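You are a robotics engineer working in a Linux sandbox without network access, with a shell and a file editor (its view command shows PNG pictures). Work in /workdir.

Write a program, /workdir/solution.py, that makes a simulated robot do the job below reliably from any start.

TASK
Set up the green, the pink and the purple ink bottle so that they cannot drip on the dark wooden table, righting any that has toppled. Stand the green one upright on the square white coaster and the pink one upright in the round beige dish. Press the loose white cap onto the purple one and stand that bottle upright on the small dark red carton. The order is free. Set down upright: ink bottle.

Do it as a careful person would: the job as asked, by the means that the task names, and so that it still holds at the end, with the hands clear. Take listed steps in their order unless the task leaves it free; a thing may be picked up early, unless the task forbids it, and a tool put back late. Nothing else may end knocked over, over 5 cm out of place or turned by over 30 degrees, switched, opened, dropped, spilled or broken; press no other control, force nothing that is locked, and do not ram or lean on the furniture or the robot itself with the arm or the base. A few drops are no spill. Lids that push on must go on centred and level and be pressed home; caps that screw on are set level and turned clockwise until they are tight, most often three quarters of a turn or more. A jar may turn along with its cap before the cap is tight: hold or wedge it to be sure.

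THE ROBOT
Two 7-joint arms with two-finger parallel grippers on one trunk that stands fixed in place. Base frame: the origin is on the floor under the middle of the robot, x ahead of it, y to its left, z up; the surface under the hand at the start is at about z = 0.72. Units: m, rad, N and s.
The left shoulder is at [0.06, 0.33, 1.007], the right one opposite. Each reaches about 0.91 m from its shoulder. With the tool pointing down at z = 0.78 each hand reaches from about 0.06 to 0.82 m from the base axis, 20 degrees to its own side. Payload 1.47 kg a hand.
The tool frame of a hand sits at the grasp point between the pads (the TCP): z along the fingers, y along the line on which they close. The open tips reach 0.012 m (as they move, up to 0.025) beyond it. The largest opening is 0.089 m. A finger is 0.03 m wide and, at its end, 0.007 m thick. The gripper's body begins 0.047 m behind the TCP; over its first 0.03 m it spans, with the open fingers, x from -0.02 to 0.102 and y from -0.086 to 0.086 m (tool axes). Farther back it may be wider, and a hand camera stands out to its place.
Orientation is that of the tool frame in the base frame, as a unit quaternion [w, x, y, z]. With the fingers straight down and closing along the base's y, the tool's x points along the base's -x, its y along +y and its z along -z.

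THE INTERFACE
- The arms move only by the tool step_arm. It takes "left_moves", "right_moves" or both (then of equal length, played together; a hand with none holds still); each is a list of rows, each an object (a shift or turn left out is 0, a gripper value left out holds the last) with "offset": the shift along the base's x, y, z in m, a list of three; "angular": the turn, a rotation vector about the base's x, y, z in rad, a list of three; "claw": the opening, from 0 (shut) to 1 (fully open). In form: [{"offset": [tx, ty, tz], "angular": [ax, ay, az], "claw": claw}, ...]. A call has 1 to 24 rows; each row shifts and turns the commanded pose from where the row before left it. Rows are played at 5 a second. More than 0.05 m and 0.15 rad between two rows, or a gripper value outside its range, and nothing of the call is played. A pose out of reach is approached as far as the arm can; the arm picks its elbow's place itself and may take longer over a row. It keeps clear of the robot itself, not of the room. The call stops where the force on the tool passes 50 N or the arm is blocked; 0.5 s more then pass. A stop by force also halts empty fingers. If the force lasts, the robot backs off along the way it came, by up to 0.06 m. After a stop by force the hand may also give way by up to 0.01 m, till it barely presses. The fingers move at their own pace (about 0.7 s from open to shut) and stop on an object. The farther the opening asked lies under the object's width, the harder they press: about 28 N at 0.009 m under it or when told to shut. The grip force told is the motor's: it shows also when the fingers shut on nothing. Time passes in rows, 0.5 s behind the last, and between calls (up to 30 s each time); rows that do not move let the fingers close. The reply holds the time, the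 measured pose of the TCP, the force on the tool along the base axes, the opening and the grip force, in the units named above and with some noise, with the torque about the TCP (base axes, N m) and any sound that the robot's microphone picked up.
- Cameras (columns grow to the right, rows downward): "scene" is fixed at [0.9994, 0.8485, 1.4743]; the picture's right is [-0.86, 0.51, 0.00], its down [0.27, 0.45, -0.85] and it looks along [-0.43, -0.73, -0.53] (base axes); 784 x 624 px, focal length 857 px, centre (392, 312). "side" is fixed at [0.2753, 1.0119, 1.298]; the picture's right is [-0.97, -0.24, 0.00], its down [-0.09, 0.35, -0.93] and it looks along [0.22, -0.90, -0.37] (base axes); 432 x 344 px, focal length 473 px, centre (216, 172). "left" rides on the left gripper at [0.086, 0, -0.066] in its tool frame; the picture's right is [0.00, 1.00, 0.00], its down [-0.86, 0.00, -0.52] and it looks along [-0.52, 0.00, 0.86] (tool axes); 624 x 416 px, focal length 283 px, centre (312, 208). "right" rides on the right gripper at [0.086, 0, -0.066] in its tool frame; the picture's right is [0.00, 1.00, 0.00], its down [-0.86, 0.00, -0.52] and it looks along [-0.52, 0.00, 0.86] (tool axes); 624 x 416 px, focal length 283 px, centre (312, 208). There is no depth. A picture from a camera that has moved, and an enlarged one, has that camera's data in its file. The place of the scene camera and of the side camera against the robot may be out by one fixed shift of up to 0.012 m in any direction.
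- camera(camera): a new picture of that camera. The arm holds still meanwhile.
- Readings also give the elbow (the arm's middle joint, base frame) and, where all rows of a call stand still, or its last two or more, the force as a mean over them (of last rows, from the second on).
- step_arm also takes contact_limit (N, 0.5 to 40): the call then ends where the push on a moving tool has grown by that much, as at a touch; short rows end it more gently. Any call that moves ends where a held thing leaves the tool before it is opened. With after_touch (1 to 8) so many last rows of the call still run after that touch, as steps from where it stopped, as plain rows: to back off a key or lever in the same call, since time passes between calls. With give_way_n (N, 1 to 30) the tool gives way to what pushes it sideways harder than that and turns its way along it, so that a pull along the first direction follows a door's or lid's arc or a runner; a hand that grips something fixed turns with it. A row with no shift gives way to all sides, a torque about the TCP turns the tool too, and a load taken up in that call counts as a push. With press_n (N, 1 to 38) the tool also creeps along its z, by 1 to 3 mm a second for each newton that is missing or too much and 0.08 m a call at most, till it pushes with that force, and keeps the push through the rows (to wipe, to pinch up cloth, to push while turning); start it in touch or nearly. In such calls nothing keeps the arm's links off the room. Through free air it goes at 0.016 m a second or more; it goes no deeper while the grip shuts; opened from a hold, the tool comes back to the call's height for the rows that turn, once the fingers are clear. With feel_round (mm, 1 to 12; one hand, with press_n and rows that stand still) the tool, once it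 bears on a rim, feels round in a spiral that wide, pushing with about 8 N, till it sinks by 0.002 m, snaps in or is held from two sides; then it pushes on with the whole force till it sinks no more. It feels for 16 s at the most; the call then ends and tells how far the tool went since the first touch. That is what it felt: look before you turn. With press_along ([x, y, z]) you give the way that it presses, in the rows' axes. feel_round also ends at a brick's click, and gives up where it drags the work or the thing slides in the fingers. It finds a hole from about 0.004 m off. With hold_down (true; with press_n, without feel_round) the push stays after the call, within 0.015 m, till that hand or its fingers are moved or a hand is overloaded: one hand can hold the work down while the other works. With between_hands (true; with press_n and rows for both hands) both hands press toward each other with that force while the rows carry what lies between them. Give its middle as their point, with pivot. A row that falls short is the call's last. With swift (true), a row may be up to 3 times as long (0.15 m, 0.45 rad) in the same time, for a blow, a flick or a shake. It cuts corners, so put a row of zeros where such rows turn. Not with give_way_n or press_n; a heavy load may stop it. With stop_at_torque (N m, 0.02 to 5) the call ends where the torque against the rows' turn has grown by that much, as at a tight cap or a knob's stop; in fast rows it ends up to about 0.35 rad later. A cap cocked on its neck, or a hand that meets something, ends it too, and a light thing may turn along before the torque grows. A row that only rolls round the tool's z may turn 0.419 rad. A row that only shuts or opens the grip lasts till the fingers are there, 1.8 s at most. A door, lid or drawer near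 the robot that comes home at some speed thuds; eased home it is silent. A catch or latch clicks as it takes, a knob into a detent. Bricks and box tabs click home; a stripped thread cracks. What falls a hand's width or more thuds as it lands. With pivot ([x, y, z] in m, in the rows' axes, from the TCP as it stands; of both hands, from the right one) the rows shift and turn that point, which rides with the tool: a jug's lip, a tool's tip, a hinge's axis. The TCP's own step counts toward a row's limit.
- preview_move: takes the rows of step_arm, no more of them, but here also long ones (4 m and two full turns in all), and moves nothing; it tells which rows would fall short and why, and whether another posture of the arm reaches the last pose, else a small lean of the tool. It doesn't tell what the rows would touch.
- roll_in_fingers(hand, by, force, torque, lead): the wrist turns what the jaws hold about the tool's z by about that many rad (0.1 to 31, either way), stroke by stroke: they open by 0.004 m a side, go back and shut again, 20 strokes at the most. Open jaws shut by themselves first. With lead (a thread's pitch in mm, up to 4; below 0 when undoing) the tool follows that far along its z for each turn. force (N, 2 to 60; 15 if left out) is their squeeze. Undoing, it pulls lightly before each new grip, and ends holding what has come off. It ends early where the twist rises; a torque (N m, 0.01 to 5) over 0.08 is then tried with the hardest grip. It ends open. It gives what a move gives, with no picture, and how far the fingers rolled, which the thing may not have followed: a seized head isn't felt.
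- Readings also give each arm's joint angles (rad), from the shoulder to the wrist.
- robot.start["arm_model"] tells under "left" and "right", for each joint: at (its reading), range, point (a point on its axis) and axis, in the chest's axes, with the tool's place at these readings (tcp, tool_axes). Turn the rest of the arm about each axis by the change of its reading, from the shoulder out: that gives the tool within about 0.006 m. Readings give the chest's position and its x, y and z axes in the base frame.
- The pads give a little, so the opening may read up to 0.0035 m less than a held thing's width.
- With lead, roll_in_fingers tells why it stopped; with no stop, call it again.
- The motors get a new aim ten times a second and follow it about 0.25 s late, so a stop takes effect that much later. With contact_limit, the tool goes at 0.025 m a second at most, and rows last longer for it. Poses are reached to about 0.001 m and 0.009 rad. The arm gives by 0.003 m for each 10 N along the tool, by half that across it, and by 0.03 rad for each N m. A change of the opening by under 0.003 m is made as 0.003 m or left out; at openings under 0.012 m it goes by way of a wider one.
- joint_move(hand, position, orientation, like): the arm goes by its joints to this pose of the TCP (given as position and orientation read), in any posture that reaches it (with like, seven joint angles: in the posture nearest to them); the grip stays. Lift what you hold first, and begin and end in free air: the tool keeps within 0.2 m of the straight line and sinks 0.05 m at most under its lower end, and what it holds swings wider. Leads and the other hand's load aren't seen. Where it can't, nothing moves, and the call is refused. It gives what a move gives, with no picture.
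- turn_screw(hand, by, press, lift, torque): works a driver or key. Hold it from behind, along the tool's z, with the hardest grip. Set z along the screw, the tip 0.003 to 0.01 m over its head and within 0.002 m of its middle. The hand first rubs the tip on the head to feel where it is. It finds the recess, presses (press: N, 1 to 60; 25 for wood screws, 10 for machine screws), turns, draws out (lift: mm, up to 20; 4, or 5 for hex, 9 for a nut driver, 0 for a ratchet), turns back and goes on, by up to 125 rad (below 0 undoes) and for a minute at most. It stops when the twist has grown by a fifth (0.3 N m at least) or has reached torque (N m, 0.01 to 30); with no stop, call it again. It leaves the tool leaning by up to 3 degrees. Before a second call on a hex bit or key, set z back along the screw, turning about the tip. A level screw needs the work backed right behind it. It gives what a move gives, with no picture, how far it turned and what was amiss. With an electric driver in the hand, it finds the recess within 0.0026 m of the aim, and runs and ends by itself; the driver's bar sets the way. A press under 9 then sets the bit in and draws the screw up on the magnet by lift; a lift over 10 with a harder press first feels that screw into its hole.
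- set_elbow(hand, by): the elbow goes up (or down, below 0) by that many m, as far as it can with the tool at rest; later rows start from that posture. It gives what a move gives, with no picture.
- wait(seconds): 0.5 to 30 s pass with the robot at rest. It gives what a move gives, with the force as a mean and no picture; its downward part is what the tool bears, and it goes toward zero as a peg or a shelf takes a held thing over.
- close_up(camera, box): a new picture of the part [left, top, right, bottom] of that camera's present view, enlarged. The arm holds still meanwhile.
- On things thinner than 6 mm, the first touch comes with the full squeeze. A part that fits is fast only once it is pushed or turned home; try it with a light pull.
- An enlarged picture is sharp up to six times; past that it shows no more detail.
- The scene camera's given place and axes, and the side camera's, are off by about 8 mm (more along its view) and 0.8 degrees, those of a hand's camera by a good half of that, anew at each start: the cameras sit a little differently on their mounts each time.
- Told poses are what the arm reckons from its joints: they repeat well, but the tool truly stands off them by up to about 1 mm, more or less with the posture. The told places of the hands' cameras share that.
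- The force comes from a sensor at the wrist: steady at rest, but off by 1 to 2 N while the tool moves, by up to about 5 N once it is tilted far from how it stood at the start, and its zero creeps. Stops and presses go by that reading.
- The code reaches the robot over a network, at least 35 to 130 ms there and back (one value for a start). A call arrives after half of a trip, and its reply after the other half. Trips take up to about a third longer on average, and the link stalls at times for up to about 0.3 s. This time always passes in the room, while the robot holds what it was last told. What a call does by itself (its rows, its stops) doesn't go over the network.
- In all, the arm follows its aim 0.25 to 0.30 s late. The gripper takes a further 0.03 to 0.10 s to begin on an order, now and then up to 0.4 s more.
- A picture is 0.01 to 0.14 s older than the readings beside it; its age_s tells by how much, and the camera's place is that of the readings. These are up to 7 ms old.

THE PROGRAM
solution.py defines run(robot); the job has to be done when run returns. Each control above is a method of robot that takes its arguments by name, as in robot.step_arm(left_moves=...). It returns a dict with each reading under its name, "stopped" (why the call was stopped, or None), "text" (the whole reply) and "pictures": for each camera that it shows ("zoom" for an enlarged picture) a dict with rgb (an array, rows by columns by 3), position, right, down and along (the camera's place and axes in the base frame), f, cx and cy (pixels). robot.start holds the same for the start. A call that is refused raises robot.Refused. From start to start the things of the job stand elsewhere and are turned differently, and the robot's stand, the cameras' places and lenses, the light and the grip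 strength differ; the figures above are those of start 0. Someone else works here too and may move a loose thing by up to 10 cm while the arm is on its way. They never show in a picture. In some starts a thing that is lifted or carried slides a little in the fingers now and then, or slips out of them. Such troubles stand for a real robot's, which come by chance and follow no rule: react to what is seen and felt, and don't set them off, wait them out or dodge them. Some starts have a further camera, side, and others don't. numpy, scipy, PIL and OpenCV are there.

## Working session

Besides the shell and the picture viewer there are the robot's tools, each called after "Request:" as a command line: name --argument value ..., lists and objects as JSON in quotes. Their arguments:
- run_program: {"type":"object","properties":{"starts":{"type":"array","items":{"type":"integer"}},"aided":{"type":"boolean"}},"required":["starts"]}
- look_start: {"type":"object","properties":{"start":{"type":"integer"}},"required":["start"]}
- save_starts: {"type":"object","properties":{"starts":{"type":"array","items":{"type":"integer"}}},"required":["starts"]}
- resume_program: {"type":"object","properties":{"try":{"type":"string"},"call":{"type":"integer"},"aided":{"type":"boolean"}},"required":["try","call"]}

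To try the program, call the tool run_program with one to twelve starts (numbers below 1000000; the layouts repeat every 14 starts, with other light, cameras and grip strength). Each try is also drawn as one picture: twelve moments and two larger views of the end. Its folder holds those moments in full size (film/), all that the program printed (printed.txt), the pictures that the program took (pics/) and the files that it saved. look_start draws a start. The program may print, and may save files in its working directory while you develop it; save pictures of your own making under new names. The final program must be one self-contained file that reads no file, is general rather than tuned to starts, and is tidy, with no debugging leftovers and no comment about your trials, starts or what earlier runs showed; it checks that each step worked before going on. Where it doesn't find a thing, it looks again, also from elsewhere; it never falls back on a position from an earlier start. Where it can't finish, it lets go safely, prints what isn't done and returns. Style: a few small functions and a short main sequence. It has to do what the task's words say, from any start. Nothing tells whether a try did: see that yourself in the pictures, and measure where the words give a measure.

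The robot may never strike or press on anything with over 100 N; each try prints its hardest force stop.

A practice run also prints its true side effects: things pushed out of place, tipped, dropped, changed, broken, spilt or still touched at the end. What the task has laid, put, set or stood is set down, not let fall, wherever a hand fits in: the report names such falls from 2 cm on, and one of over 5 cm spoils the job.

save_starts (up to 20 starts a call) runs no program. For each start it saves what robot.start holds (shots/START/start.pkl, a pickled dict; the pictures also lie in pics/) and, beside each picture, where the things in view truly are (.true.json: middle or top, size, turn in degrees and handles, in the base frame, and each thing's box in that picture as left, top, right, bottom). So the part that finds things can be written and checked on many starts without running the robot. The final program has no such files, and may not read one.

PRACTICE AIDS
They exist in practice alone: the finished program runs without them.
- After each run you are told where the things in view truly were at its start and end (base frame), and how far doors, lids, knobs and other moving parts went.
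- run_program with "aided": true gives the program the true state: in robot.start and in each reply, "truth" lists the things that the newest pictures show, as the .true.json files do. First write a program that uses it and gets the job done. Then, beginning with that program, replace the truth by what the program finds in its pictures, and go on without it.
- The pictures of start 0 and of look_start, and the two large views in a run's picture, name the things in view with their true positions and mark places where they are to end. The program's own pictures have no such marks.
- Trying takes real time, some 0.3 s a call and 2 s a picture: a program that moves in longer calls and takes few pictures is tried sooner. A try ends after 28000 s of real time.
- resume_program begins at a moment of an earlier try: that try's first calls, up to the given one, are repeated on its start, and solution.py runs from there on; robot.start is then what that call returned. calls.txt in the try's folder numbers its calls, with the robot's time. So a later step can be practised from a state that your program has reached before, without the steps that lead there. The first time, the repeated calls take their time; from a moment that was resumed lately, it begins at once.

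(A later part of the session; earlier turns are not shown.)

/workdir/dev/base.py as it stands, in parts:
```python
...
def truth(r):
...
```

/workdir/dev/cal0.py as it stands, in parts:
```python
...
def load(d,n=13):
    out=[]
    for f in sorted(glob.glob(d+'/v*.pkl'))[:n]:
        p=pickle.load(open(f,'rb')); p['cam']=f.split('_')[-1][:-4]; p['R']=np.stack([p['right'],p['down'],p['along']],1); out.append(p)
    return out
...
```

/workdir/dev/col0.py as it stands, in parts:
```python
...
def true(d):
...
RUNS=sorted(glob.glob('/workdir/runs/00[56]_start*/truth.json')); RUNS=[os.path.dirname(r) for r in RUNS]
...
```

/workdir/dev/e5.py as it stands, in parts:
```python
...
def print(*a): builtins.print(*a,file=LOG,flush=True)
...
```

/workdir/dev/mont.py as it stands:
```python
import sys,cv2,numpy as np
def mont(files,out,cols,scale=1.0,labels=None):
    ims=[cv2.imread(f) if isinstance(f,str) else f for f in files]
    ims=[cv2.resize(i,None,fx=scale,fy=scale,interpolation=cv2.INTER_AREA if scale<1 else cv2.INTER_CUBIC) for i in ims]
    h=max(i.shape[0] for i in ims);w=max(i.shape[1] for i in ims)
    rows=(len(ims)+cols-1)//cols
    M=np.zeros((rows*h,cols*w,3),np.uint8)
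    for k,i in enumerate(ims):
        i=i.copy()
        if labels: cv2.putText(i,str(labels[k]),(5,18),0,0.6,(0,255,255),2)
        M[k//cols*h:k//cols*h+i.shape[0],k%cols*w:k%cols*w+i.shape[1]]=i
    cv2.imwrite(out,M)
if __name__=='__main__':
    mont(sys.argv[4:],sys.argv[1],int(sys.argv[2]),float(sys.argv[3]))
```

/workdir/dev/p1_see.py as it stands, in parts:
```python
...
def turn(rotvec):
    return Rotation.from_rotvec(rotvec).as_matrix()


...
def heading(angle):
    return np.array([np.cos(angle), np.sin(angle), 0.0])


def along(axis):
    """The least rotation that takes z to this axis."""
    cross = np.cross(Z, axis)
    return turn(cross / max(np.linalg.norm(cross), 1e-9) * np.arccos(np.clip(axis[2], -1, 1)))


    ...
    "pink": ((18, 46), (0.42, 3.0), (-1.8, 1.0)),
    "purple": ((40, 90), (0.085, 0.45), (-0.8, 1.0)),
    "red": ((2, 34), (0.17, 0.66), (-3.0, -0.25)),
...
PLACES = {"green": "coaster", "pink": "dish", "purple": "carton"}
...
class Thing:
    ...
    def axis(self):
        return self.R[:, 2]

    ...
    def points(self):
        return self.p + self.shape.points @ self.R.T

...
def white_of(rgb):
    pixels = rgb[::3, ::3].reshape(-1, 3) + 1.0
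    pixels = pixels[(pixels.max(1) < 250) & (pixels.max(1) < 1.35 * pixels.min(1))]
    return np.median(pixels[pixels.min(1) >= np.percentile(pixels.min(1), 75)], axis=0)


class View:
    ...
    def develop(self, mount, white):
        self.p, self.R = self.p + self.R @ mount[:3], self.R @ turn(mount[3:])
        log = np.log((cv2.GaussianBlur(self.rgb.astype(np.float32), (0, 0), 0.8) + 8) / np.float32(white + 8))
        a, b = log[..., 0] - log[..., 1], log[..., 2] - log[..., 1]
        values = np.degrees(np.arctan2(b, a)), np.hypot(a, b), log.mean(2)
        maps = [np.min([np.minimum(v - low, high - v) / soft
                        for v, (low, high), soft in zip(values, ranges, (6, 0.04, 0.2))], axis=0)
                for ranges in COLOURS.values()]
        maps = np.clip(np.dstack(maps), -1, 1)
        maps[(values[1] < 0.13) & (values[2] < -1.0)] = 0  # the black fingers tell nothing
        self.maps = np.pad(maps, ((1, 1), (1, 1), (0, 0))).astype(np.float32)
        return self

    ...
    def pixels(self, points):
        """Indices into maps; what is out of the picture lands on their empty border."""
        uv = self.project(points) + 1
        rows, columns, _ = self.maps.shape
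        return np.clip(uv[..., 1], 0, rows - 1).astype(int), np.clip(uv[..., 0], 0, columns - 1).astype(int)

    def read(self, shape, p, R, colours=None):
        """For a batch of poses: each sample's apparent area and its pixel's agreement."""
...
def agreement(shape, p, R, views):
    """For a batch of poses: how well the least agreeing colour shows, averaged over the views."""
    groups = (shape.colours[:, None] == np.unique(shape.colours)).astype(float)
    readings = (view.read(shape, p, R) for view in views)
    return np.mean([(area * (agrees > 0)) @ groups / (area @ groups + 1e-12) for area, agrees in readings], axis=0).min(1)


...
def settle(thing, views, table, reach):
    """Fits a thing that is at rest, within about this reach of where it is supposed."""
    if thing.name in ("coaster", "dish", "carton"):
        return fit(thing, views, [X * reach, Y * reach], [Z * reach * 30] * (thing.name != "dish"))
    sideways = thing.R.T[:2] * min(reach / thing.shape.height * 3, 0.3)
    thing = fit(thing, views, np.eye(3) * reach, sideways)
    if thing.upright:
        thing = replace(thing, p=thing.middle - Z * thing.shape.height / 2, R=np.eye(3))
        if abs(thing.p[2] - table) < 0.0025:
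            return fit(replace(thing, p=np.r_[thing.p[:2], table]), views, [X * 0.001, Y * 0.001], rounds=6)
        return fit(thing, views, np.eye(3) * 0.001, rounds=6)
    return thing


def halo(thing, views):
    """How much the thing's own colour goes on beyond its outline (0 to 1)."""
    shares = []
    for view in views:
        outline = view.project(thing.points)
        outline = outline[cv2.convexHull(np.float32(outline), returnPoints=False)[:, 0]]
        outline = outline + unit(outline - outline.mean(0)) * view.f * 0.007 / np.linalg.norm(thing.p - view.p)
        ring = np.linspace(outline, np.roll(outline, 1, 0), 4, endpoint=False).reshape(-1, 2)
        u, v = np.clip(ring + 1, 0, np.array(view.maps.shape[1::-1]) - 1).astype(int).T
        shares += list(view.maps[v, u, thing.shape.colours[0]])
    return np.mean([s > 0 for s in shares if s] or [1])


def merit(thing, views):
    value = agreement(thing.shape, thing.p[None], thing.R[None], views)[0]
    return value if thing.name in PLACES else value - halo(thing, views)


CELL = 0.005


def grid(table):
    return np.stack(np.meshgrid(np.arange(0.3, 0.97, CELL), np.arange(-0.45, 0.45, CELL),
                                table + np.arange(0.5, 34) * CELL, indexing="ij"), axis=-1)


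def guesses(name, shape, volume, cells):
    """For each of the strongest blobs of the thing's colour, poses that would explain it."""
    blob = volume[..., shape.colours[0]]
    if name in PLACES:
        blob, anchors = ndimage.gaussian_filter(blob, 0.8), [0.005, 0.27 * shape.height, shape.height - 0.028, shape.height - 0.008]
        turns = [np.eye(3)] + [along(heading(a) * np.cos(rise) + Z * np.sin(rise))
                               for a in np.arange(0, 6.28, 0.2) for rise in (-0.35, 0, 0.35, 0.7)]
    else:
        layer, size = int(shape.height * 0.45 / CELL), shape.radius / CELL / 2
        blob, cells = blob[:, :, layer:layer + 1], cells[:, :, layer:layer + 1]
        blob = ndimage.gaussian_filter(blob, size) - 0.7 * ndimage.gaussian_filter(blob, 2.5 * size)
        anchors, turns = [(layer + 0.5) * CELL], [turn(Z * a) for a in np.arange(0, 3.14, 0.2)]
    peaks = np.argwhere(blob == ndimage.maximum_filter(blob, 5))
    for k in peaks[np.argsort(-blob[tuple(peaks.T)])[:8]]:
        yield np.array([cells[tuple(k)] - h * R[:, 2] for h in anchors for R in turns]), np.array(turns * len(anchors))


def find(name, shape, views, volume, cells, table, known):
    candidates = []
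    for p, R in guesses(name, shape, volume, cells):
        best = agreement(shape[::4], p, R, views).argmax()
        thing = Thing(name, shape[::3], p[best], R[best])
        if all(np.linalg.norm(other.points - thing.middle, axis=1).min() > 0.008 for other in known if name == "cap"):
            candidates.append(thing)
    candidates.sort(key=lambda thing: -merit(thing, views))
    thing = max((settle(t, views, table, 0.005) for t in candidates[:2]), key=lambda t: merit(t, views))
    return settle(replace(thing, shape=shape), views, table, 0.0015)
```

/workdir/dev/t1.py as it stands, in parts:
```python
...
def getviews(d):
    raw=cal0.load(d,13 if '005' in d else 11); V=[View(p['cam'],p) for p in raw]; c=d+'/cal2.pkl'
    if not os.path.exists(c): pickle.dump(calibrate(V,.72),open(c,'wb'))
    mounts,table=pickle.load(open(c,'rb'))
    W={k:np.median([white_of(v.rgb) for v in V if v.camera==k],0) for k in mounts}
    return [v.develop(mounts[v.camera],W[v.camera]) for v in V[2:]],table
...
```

View /workdir/dev/m0.png

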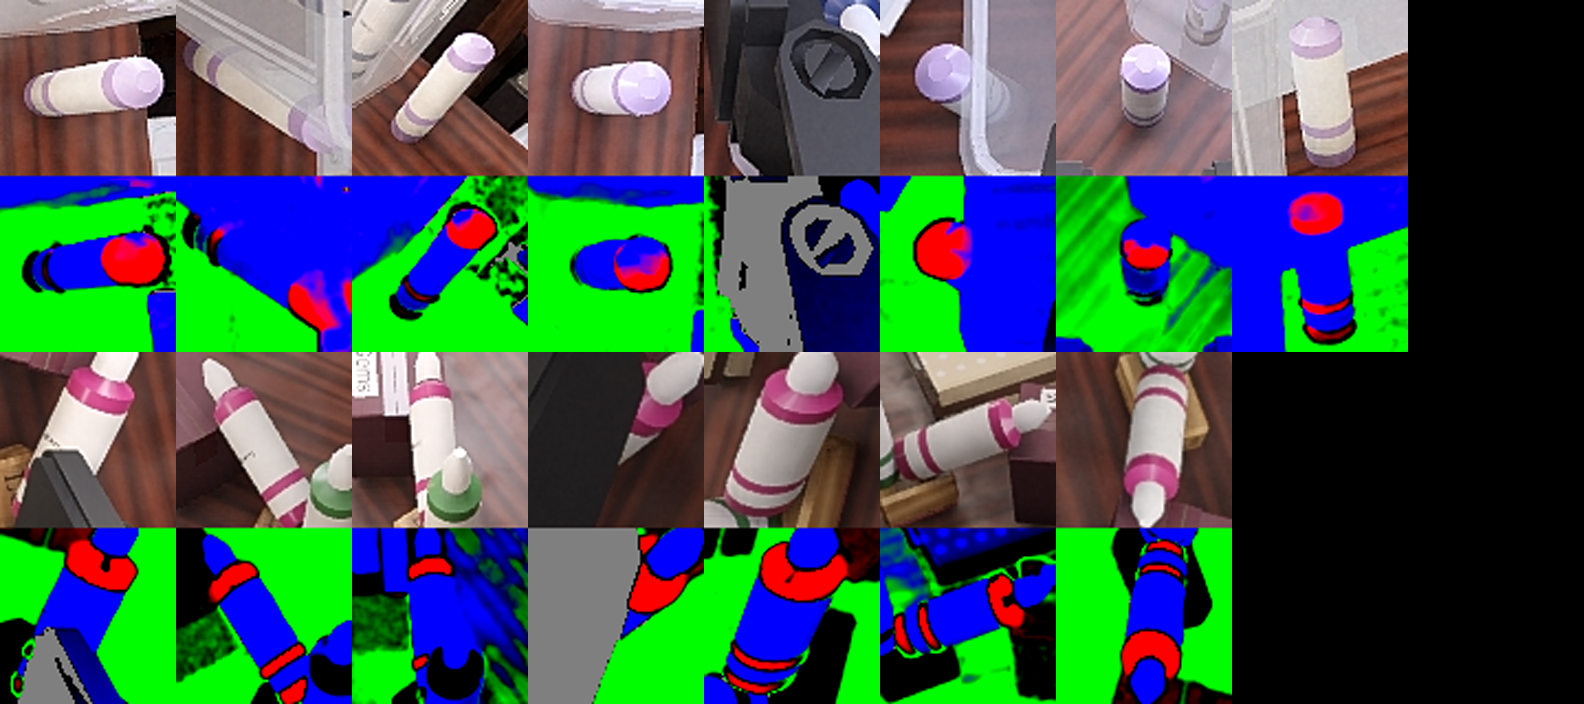

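```bash
cd /workdir/dev; python - <<'E'
s=open('p1_see.py').read()
s=s.replace('''        maps[(values[1] < 0.13) & (values[2] < -1.0)] = 0  # the black fingers tell nothing
''','''        maps = np.maximum(maps, -0.3 - 0.7 * np.maximum(maps[..., :1], 0))  # bare table speaks most against
''')
s=s.replace('"purple": ((40, 90), (0.085, 0.45), (-0.8, 1.0))','"purple": ((33, 95), (0.07, 0.42), (-0.95, 1.0))')
a=s.index('def merit'); b=s.index('CELL = 0.005')
s=s[:a]+'''def merit(thing, views):
    """How believable it is that the thing rests here."""
    leaning = 0.15 < abs(thing.axis[2]) < 0.95
    blending = halo(thing, views) * (0.3 if thing.name in PLACES else 1)
    return agreement(thing.shape, thing.p[None], thing.R[None], views)[0] - blending - 0.05 * leaning


'''+s[b:]
s=s.replace("shares += list(view.maps[v, u, thing.shape.colours[0]])","shares += list(view.maps[v, u, np.bincount(thing.shape.colours).argmax()])")
a=s.index('def guesses')
s=s[:a]+'''def guesses(name, shape, volume, cells):
    """Batches of poses that would explain the strongest blobs of the thing's colour."""
    blob, angles = volume[..., shape.colours[0]], np.arange(0, 2 * np.pi, 0.2)
    lying = [[along(heading(a) * np.cos(rise) + Z * np.sin(rise)) for a in angles] for rise in (0, 0.35, -0.35, 0.7)]
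    if name in PLACES:
        blob, stances = ndimage.gaussian_filter(blob, 0.8), [[np.eye(3)]] + lying
        anchors = shape.points[shape.colours == shape.colours[0], 2].max() * np.array([0.05, 0.27, 0.85, 0.92, 1])
    else:
        layer, size = int(shape.height * 0.45 / CELL), shape.radius / CELL / 2
        blob, cells = blob[:, :, layer:layer + 1], cells[:, :, layer:layer + 1]
        blob = ndimage.gaussian_filter(blob, size) - 0.7 * ndimage.gaussian_filter(blob, 2.5 * size)
        stances, anchors = [turn(np.outer(angles / 2, Z))] + lying[:name == "cap"], [(layer + 0.5) * CELL]
    peaks = np.argwhere(blob == ndimage.maximum_filter(blob, 5))
    for peak, turns in itertools.product(peaks[np.argsort(-blob[tuple(peaks.T)])[:6]], stances):
        poses = [(cells[tuple(peak)] - h * R[:, 2], R) for h in anchors for R in turns]
        yield map(np.array, zip(*poses))


def find(name, shape, views, volume, cells, table, known):
    candidates = []
    for p, R in guesses(name, shape, volume, cells):
        best = agreement(shape[::4], p, R, views).argmax()
        thing = Thing(name, shape[::3], p[best], R[best])
        if all(np.linalg.norm(other.points - thing.middle, axis=1).min() > 0.009 for other in known if name == "cap"):
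            candidates.append(thing)
    candidates.sort(key=lambda thing: -merit(thing, views))
    thing = max((settle(t, views, table, 0.005) for t in candidates[:4]), key=lambda t: merit(t, views))
    return settle(replace(thing, shape=shape), views, table, 0.0015)
'''
s=s.replace('''    if thing.upright:
        thing = replace''','''    if thing.axis[2] > (0.8 if thing.name == "cap" else 0.98):
        thing = replace''')
open('p1_see.py','w').write(s)
E
python t1.py
```

```text
start28 0.7208|gre 0.7 -0.2 1.2 0° 0.45|pin 1.5 -1.3 2.1 0° 0.67|pur 0.7 -0.6 0.8 0° 0.61|coa 0.5 -0.3 0.8 0° 0.56|dis 3.1 -0.2 0.8 0° 0.57|car 1.3 -1.5 0.8 -1° 0.51|cap 1.2 -1.2 0.8 0° 0.68 t 1 10
start29 0.7198|gre 0.6 -0.2 -0.4 0° 0.43|pin 5.3 3.7 0.4 33° 0.41|pur 0.4 -0.5 -0.2 0° 0.51|coa -0.0 -0.5 -0.2 0° 0.68|dis 1.8 -0.9 -0.2 0° 0.60|car 1.2 -0.6 -0.2 -1° 0.52|cap 0.7 -1.2 -0.2 0° 0.67 t 1 10
start30 0.7212|gre -0.0 0.1 1.2 0° 0.40|pin 0.3 -0.6 2.2 0° 0.60|pur -0.1 0.4 1.2 0° 0.51|coa -0.1 -0.2 1.2 0° 0.66|dis 0.7 1.2 1.2 0° 0.66|car 0.4 -0.1 1.2 -1° 0.50|cap 0.4 -0.5 1.2 0° 0.69 t 1 11
start31 0.7211|gre 2.3 0.1 1.2 0° 0.47|pin 2.1 0.7 3.2 0° 0.47|pur 1.7 0.0 1.1 0° 0.40|coa 1.8 -0.0 1.1 0° 0.76|dis 2.9 -0.5 1.1 0° 0.63|car 1.7 1.2 1.1 0° 0.52|cap 2.4 -0.6 1.1 0° 0.67 t 1 11
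start32 0.7205|gre 1.5 -0.8 0.6 0° 0.49|pin 1.7 -1.6 1.6 0° 0.67|pur 0.8 -0.8 0.5 0° 0.46|coa 1.2 -0.4 0.5 0° 0.76|dis 3.5 -1.5 0.5 0° 0.53|car 1.0 -2.2 0.5 0° 0.41|cap 1.5 -1.5 0.5 0° 0.64 t 1 10
start33 0.7194|gre 0.5 -0.9 -0.7 0° 0.62|pin 0.4 -1.9 0.3 0° 0.63|pur 0.2 -0.7 -0.6 0° 0.81|coa -0.0 -0.7 -0.6 0° 0.85|dis 0.4 -0.9 -0.6 0° 0.80|car 3.2 -3.3 -0.6 0° 0.46|cap 0.5 -1.5 -0.6 0° 0.83 t 1 9
start34 0.7219|gre 1.0 -1.0 1.2 0° 0.56|pin 0.4 -2.0 3.4 0° 0.69|pur 1.1 -1.5 1.9 0° 0.65|coa 0.2 -1.1 1.9 0° 0.83|dis 1.5 -1.8 1.9 0° 0.91|car 0.4 -2.1 1.9 0° 0.66|cap 1.1 -1.7 1.9 0° 0.82 t 1 9
start35 0.7199|gre 0.8 -0.1 -0.5 0° 0.74|pin 0.7 0.2 0.9 0° 0.71|pur -0.3 -0.0 -0.1 0° 0.53|coa 0.1 0.4 -0.1 0° 0.82|dis 2.5 0.3 -0.1 0° 0.75|car -0.4 -0.9 -0.1 0° 0.65|cap 0.7 -0.8 -0.1 0° 0.80 t 1 9
start36 0.7198|gre 0.9 -0.1 -0.1 0° 0.65|pin 1.3 1.4 1.6 1° 0.61|pur 1.2 0.4 -0.2 0° 0.72|coa 0.6 0.3 -0.2 0° 0.88|dis 3.5 -0.0 -0.2 0° 0.81|car -0.3 -0.7 -0.2 0° 0.61|cap 1.0 -0.2 -0.2 0° 0.83 t 1 8
start37 0.7203|gre 0.8 -0.4 0.0 0° 0.66|pin 1.3 -0.9 1.6 1° 0.73|pur 0.5 -1.3 0.3 0° 0.81|coa 0.9 -0.9 0.3 0° 0.76|dis 2.8 -1.1 0.3 0° 0.82|car 0.5 -0.7 0.3 0° 0.70|cap 1.3 -1.4 0.3 0° 0.83 t 1 8
start39 0.7202|gre 1.2 -0.3 0.3 0° 0.71|pin 1.1 -0.7 0.7 0° 0.66|pur 0.4 -0.1 0.2 0° 0.70|coa 0.3 0.0 0.2 0° 0.82|dis 3.5 -1.8 0.2 0° 0.82|car 3.7 -7.1 0.2 10° 0.52|cap 1.2 -0.6 0.2 0° 0.81 t 1 9
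start40 0.7201|gre 1.4 -0.1 0.9 0° 0.60|pin 0.7 0.7 1.5 0° 0.56|pur 0.2 -0.3 0.1 0° 0.76|coa 0.4 -0.4 0.1 0° 0.81|dis 0.8 0.6 0.1 0° 0.87|car 0.4 -0.2 0.1 0° 0.65|cap 1.3 -1.1 0.1 0° 0.78 t 1 9
start41 0.7204|gre 1.8 -0.2 0.4 0° 0.60|pin 1.4 -0.1 1.4 1° 0.61|pur 3.0 0.5 0.4 0° 0.65|coa 2.2 -0.2 0.4 0° 0.82|dis 2.8 -0.1 0.4 0° 0.67|car 2.6 0.0 0.4 0° 0.53|cap 2.4 -0.5 0.4 0° 0.85 t 1 8
start43 0.7202|gre 0.8 0.4 0.1 0° 0.66|pin 5.3 4.1 0.5 32° 0.52|pur -0.4 -0.4 0.2 0° 0.59|coa 0.2 -0.2 0.2 0° 0.86|dis 2.7 0.3 0.2 0° 0.74|car 1.8 -0.1 0.2 0° 0.57|cap 0.9 -0.6 0.2 0° 0.84 t 1 8
start45 0.7195|gre 1.4 -0.4 -0.5 0° 0.64|pin 1.1 0.4 0.6 0° 0.60|pur 1.0 0.5 -0.5 0° 0.46|coa 1.1 -0.1 -0.5 0° 0.96|dis 3.1 -0.4 -0.5 0° 0.87|car 0.3 0.8 -0.5 0° 0.75|cap 1.7 -1.1 -0.5 0° 0.84 t 1 9
```

```bash
cd /workdir/dev; sed -i 's/stances, anchors = \[turn(np.outer(angles \/ 2, Z))\] + lying/stances, anchors = np.split(turn(np.outer(angles \/ 2, Z)), 4) + lying/' p1_see.py; cat > t3.py <<'E'
from t1 import *
from mont import mont
import json
ims=[]
for k in map(int,sys.argv[1:]):
    d=col0.RUNS[k]; V,table=getviews(d); T=col0.true(d); cells=grid(table); t0=time.time()
    M=np.array([v.maps[(*v.pixels(cells),0)] for v in V]); seen=M!=0; tab=(M>0.3).sum(0); n=seen.sum(0)
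    hull=(tab==0)&(n>=3)
    C=np.array([np.pad(np.log(cv2.GaussianBlur(v.rgb,(0,0),1)+np.float32(20))-np.log(white_of(v.rgb)+20),((1,1),(1,1),(0,0)))[tuple(i[hull] for i in v.pixels(cells))] for v in V]); s=seen[:,hull]
    C=np.concatenate([C.mean(2,keepdims=True)*.4,C[...,::2]-C[...,1:2]],2)
    close=(np.linalg.norm(C[:,None]-C[None],axis=3)<.13)&s[:,None]&s[None]
    ag=close.sum(1).max(0); ph=hull.copy(); ph[hull]=(ag>=np.maximum(4,.6*n[hull]))
    print(time.time()-t0)
    for H in (hull,(tab<=1)&(n>=3),ph):
        h=(H*np.arange(1,35)).max(2); im=cv2.applyColorMap((h*7.5).astype(np.uint8),cv2.COLORMAP_TURBO); im[h==0]=0; im=cv2.resize(im,None,fx=3,fy=3,interpolation=0)
        for t in json.load(open(d+'/truth.json')):
            if t['tilt']<10 and t['name'] in('storage box','rubber stamp','button jar','packing tape','gems carton'):
                c=np.array(t['centre']); q=c+Rotation.from_euler('z',t['yaw'],degrees=True).apply(np.array([[1,1,0],[1,-1,0],[-1,-1,0],[-1,1,0]])*t['size']/2)
                cv2.polylines(im,[np.int32(((q[:,1::-1]-[-.45,.3])/CELL+.5)*3)],True,(255,255,255))
        ims.append(im[::-1,::-1])
mont(ims,'m0.png',3,1)
E
python t3.py 0 7 10 14
```

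```text
4.000293970108032
1.269599437713623
1.349656343460083
1.4838037490844727
```

View /workdir/dev/m0.png

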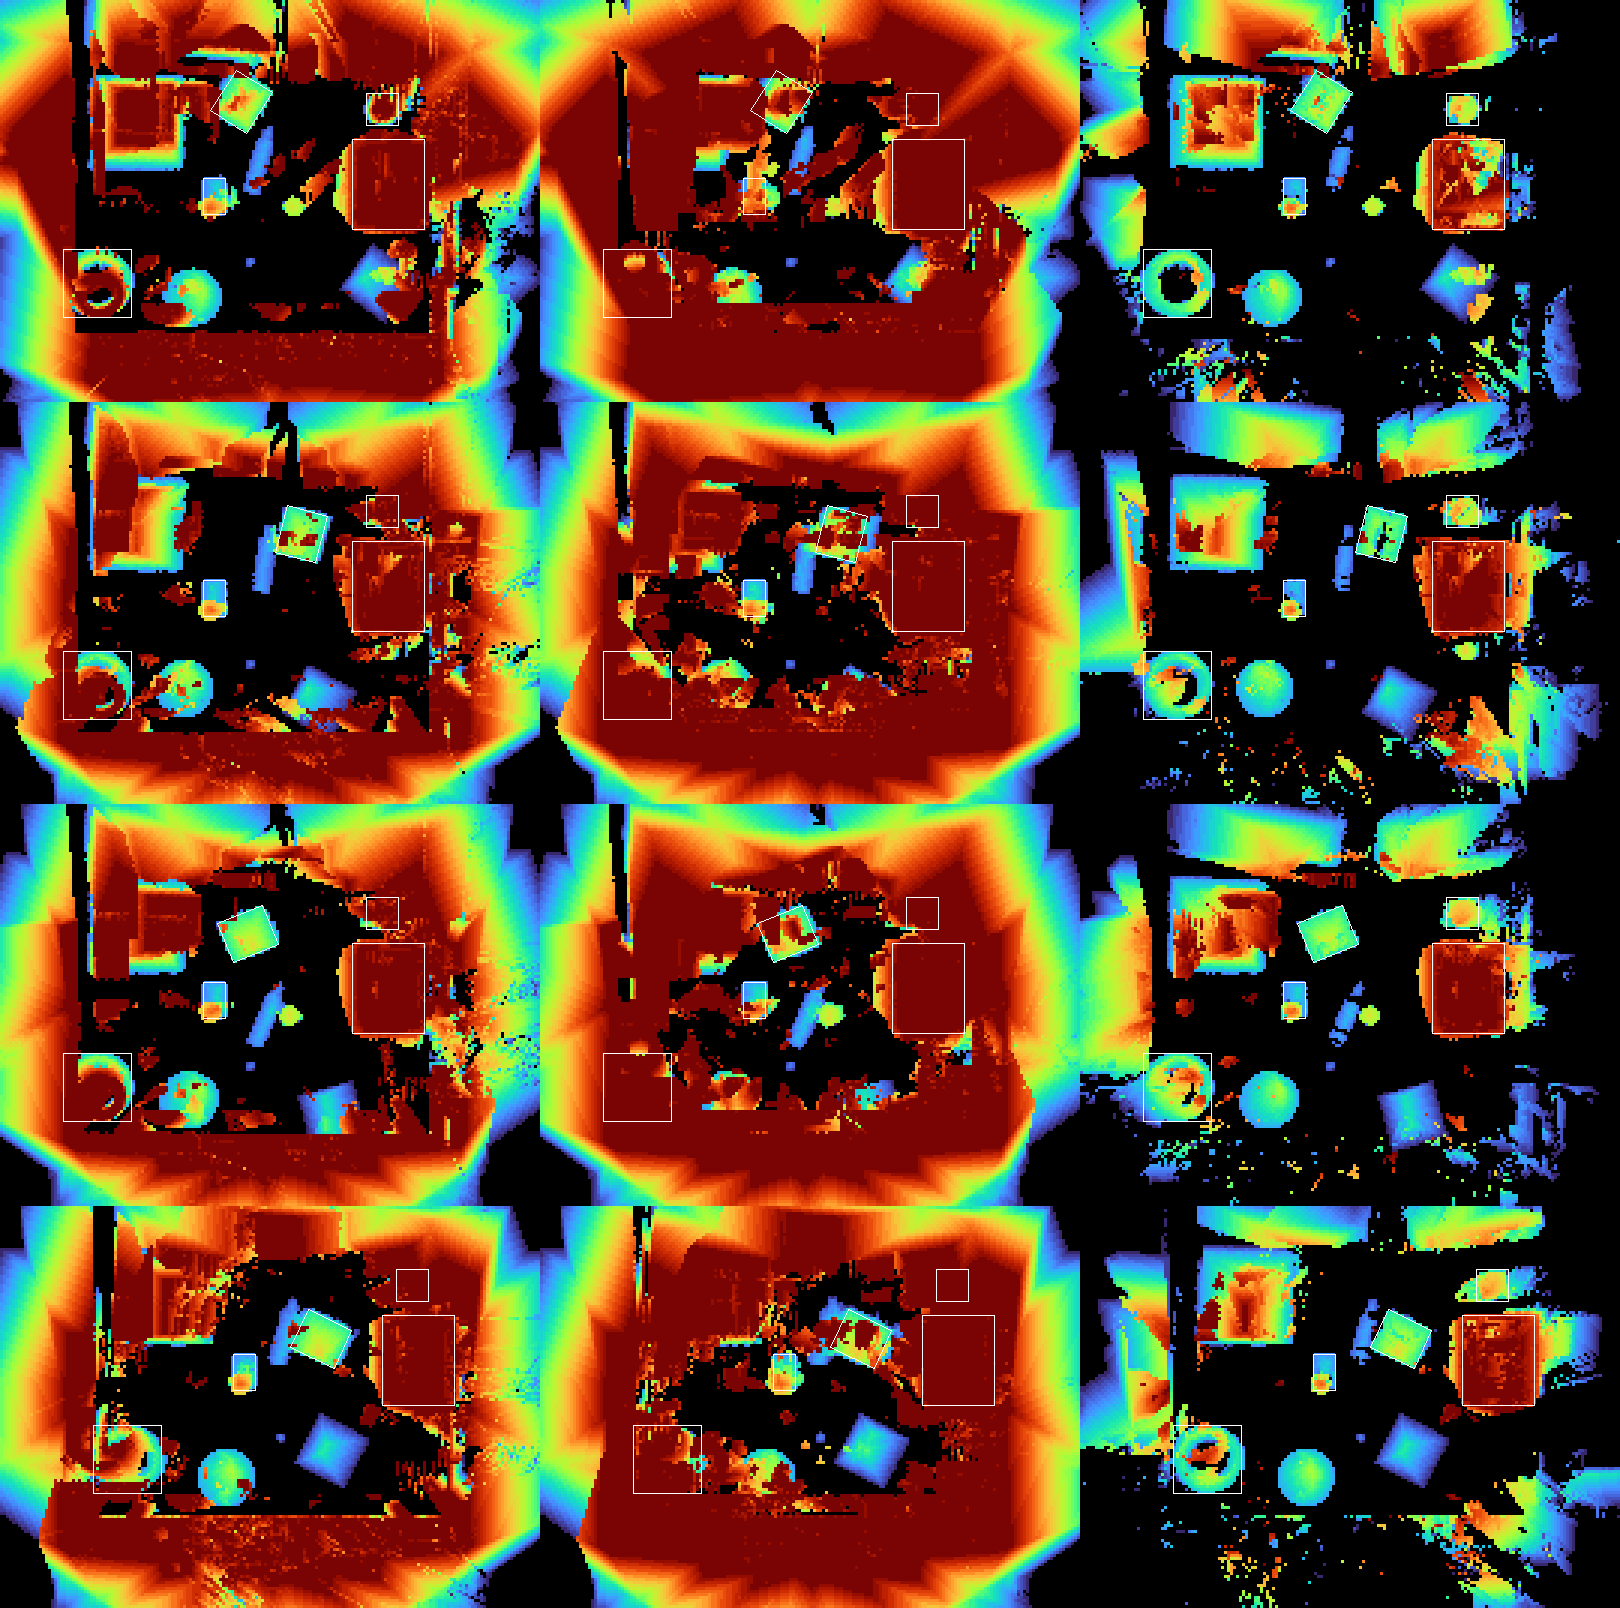

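```bash
cd /workdir/dev; cat > t3.py <<'E'
from t1 import *
from mont import mont
import json
ims=[]
for k in map(int,sys.argv[1:]):
    d=col0.RUNS[k]; V,table=getviews(d); T=col0.true(d); cells=grid(table); t0=time.time()
    M=np.array([v.maps[(*v.pixels(cells),0)] for v in V]); seen=M!=0; tab=(M>0.3).sum(0); n=seen.sum(0)
    hull=(tab==0)&(n>=3)
    bare=ndimage.binary_opening((tab[...,0]>=np.maximum(3,.6*n[...,0])),np.ones((3,3))); lab,_=ndimage.label(bare); bare=lab==np.bincount(lab[bare]).argmax()
    top=cv2.fillConvexPoly(np.zeros(bare.shape,np.uint8),cv2.convexHull(np.argwhere(bare)[:,::-1].astype(np.int32)),1)
    A=np.logical_and.accumulate(hull,2)
    B=A.copy()
    for z in range(34): B[...,z]=hull[...,z]&((ndimage.binary_dilation(B[...,z-1]) if z%4==0 else B[...,z-1]) if z else top>0)
    Cc=(hull.mean(2,keepdims=True)>.3)&hull&(top[...,None]>0)
    for H in (A&(top[...,None]>0),B,Cc):
        h=(H*np.arange(1,35)).max(2); im=cv2.applyColorMap((h*7.5).astype(np.uint8),cv2.COLORMAP_TURBO); im[h==0]=0; im[(h==0)&(top>0)]=60; im=cv2.resize(im,None,fx=3,fy=3,interpolation=0)
        for t in json.load(open(d+'/truth.json')):
            if t['tilt']<10 and t['name'] in('storage box','rubber stamp','button jar','packing tape','gems carton'):
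                c=np.array(t['centre']); q=c+Rotation.from_euler('z',t['yaw'],degrees=True).apply(np.array([[1,1,0],[1,-1,0],[-1,-1,0],[-1,1,0]])*t['size']/2)
                cv2.polylines(im,[np.int32(((q[:,1::-1]-[-.45,.3])/CELL+.5)*3)],True,(255,255,255))
        ims.append(im[::-1,::-1])
mont(ims,'m0.png',3,.9)
E
python t3.py 5 7 10 12
```

```text
(no output)
```

View /workdir/dev/m0.png

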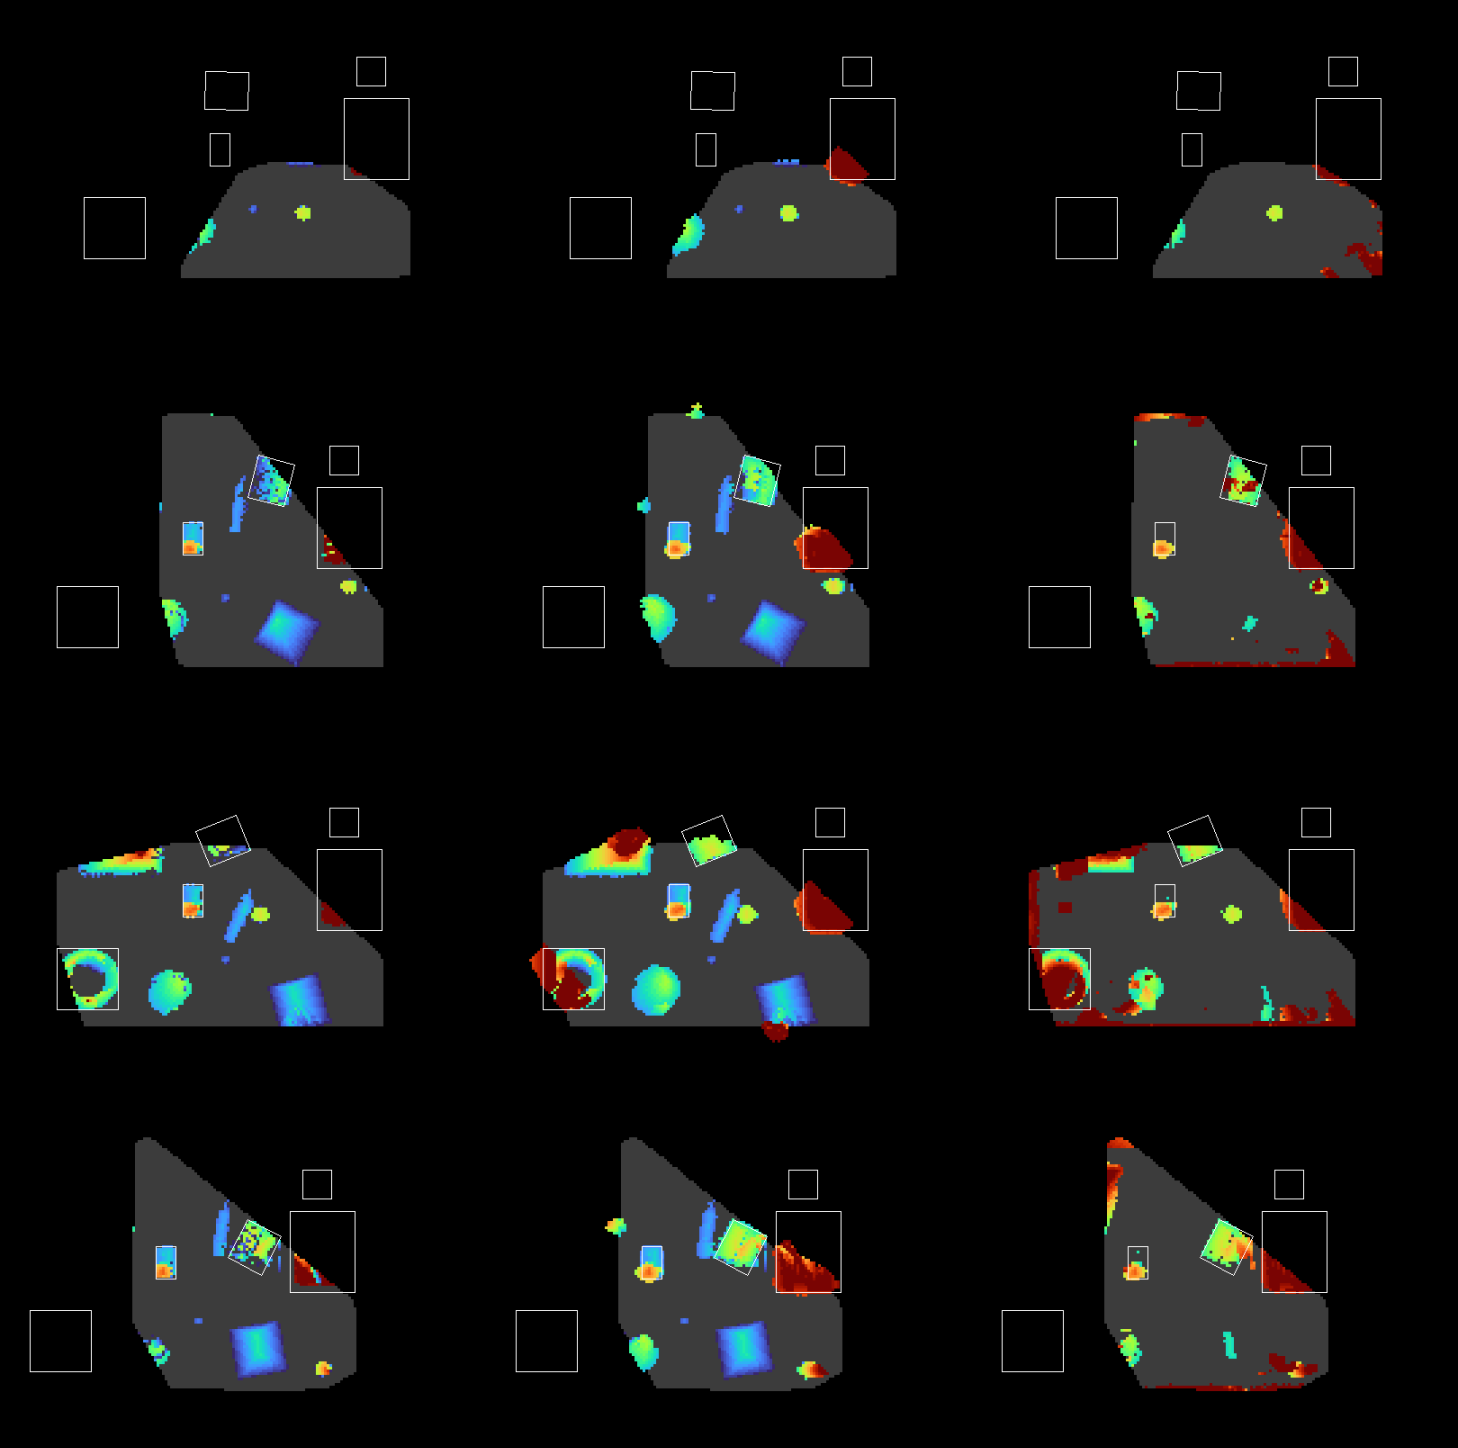

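```bash
cd /workdir/dev; cat > t3.py <<'E'
from t1 import *
from mont import mont
import json
ims=[]
for k in map(int,sys.argv[1:]):
    d=col0.RUNS[k]; V,table=getviews(d); T=col0.true(d); cells=grid(table); t0=time.time()
    M=np.array([v.maps[(*v.pixels(cells),0)] for v in V]); seen=M!=0; tab=(M>0.3).sum(0); n=seen.sum(0)
    hull=(tab==0)&(n>=3)
    bare=ndimage.binary_opening((tab[...,0]>=np.maximum(3,.5*n[...,0])),np.ones((3,3)))
    top=cv2.fillConvexPoly(np.zeros(bare.shape,np.uint8),cv2.convexHull(np.argwhere(bare)[:,::-1].astype(np.int32)),1)
    B=hull.copy(); B[...,0]&=top>0
    for z in range(1,34): B[...,z]&=(ndimage.binary_dilation(B[...,z-1],np.ones((3,3))) if z%6==1 else B[...,z-1])
    for H in (B,):
        h=(H*np.arange(1,35)).max(2); im=cv2.applyColorMap((h*7.5).astype(np.uint8),cv2.COLORMAP_TURBO); im[h==0]=0; im[(h==0)&(top>0)]=60;im[(h==0)&bare]=90; im=cv2.resize(im,None,fx=3,fy=3,interpolation=0)
        for t in json.load(open(d+'/truth.json')):
            if t['tilt']<10 and t['name'] in('storage box','rubber stamp','button jar','packing tape','gems carton'):
                c=np.array(t['centre']); q=c+Rotation.from_euler('z',t['yaw'],degrees=True).apply(np.array([[1,1,0],[1,-1,0],[-1,-1,0],[-1,1,0]])*t['size']/2)
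                cv2.polylines(im,[np.int32(((q[:,1::-1]-[-.45,.3])/CELL+.5)*3)],True,(255,255,255))
        ims.append(im[::-1,::-1])
mont(ims,'m0.png',3,.85)
E
python t3.py 3 5 6 7 8 9 10 11 12 13 14 1
```

```text
(no output)
```

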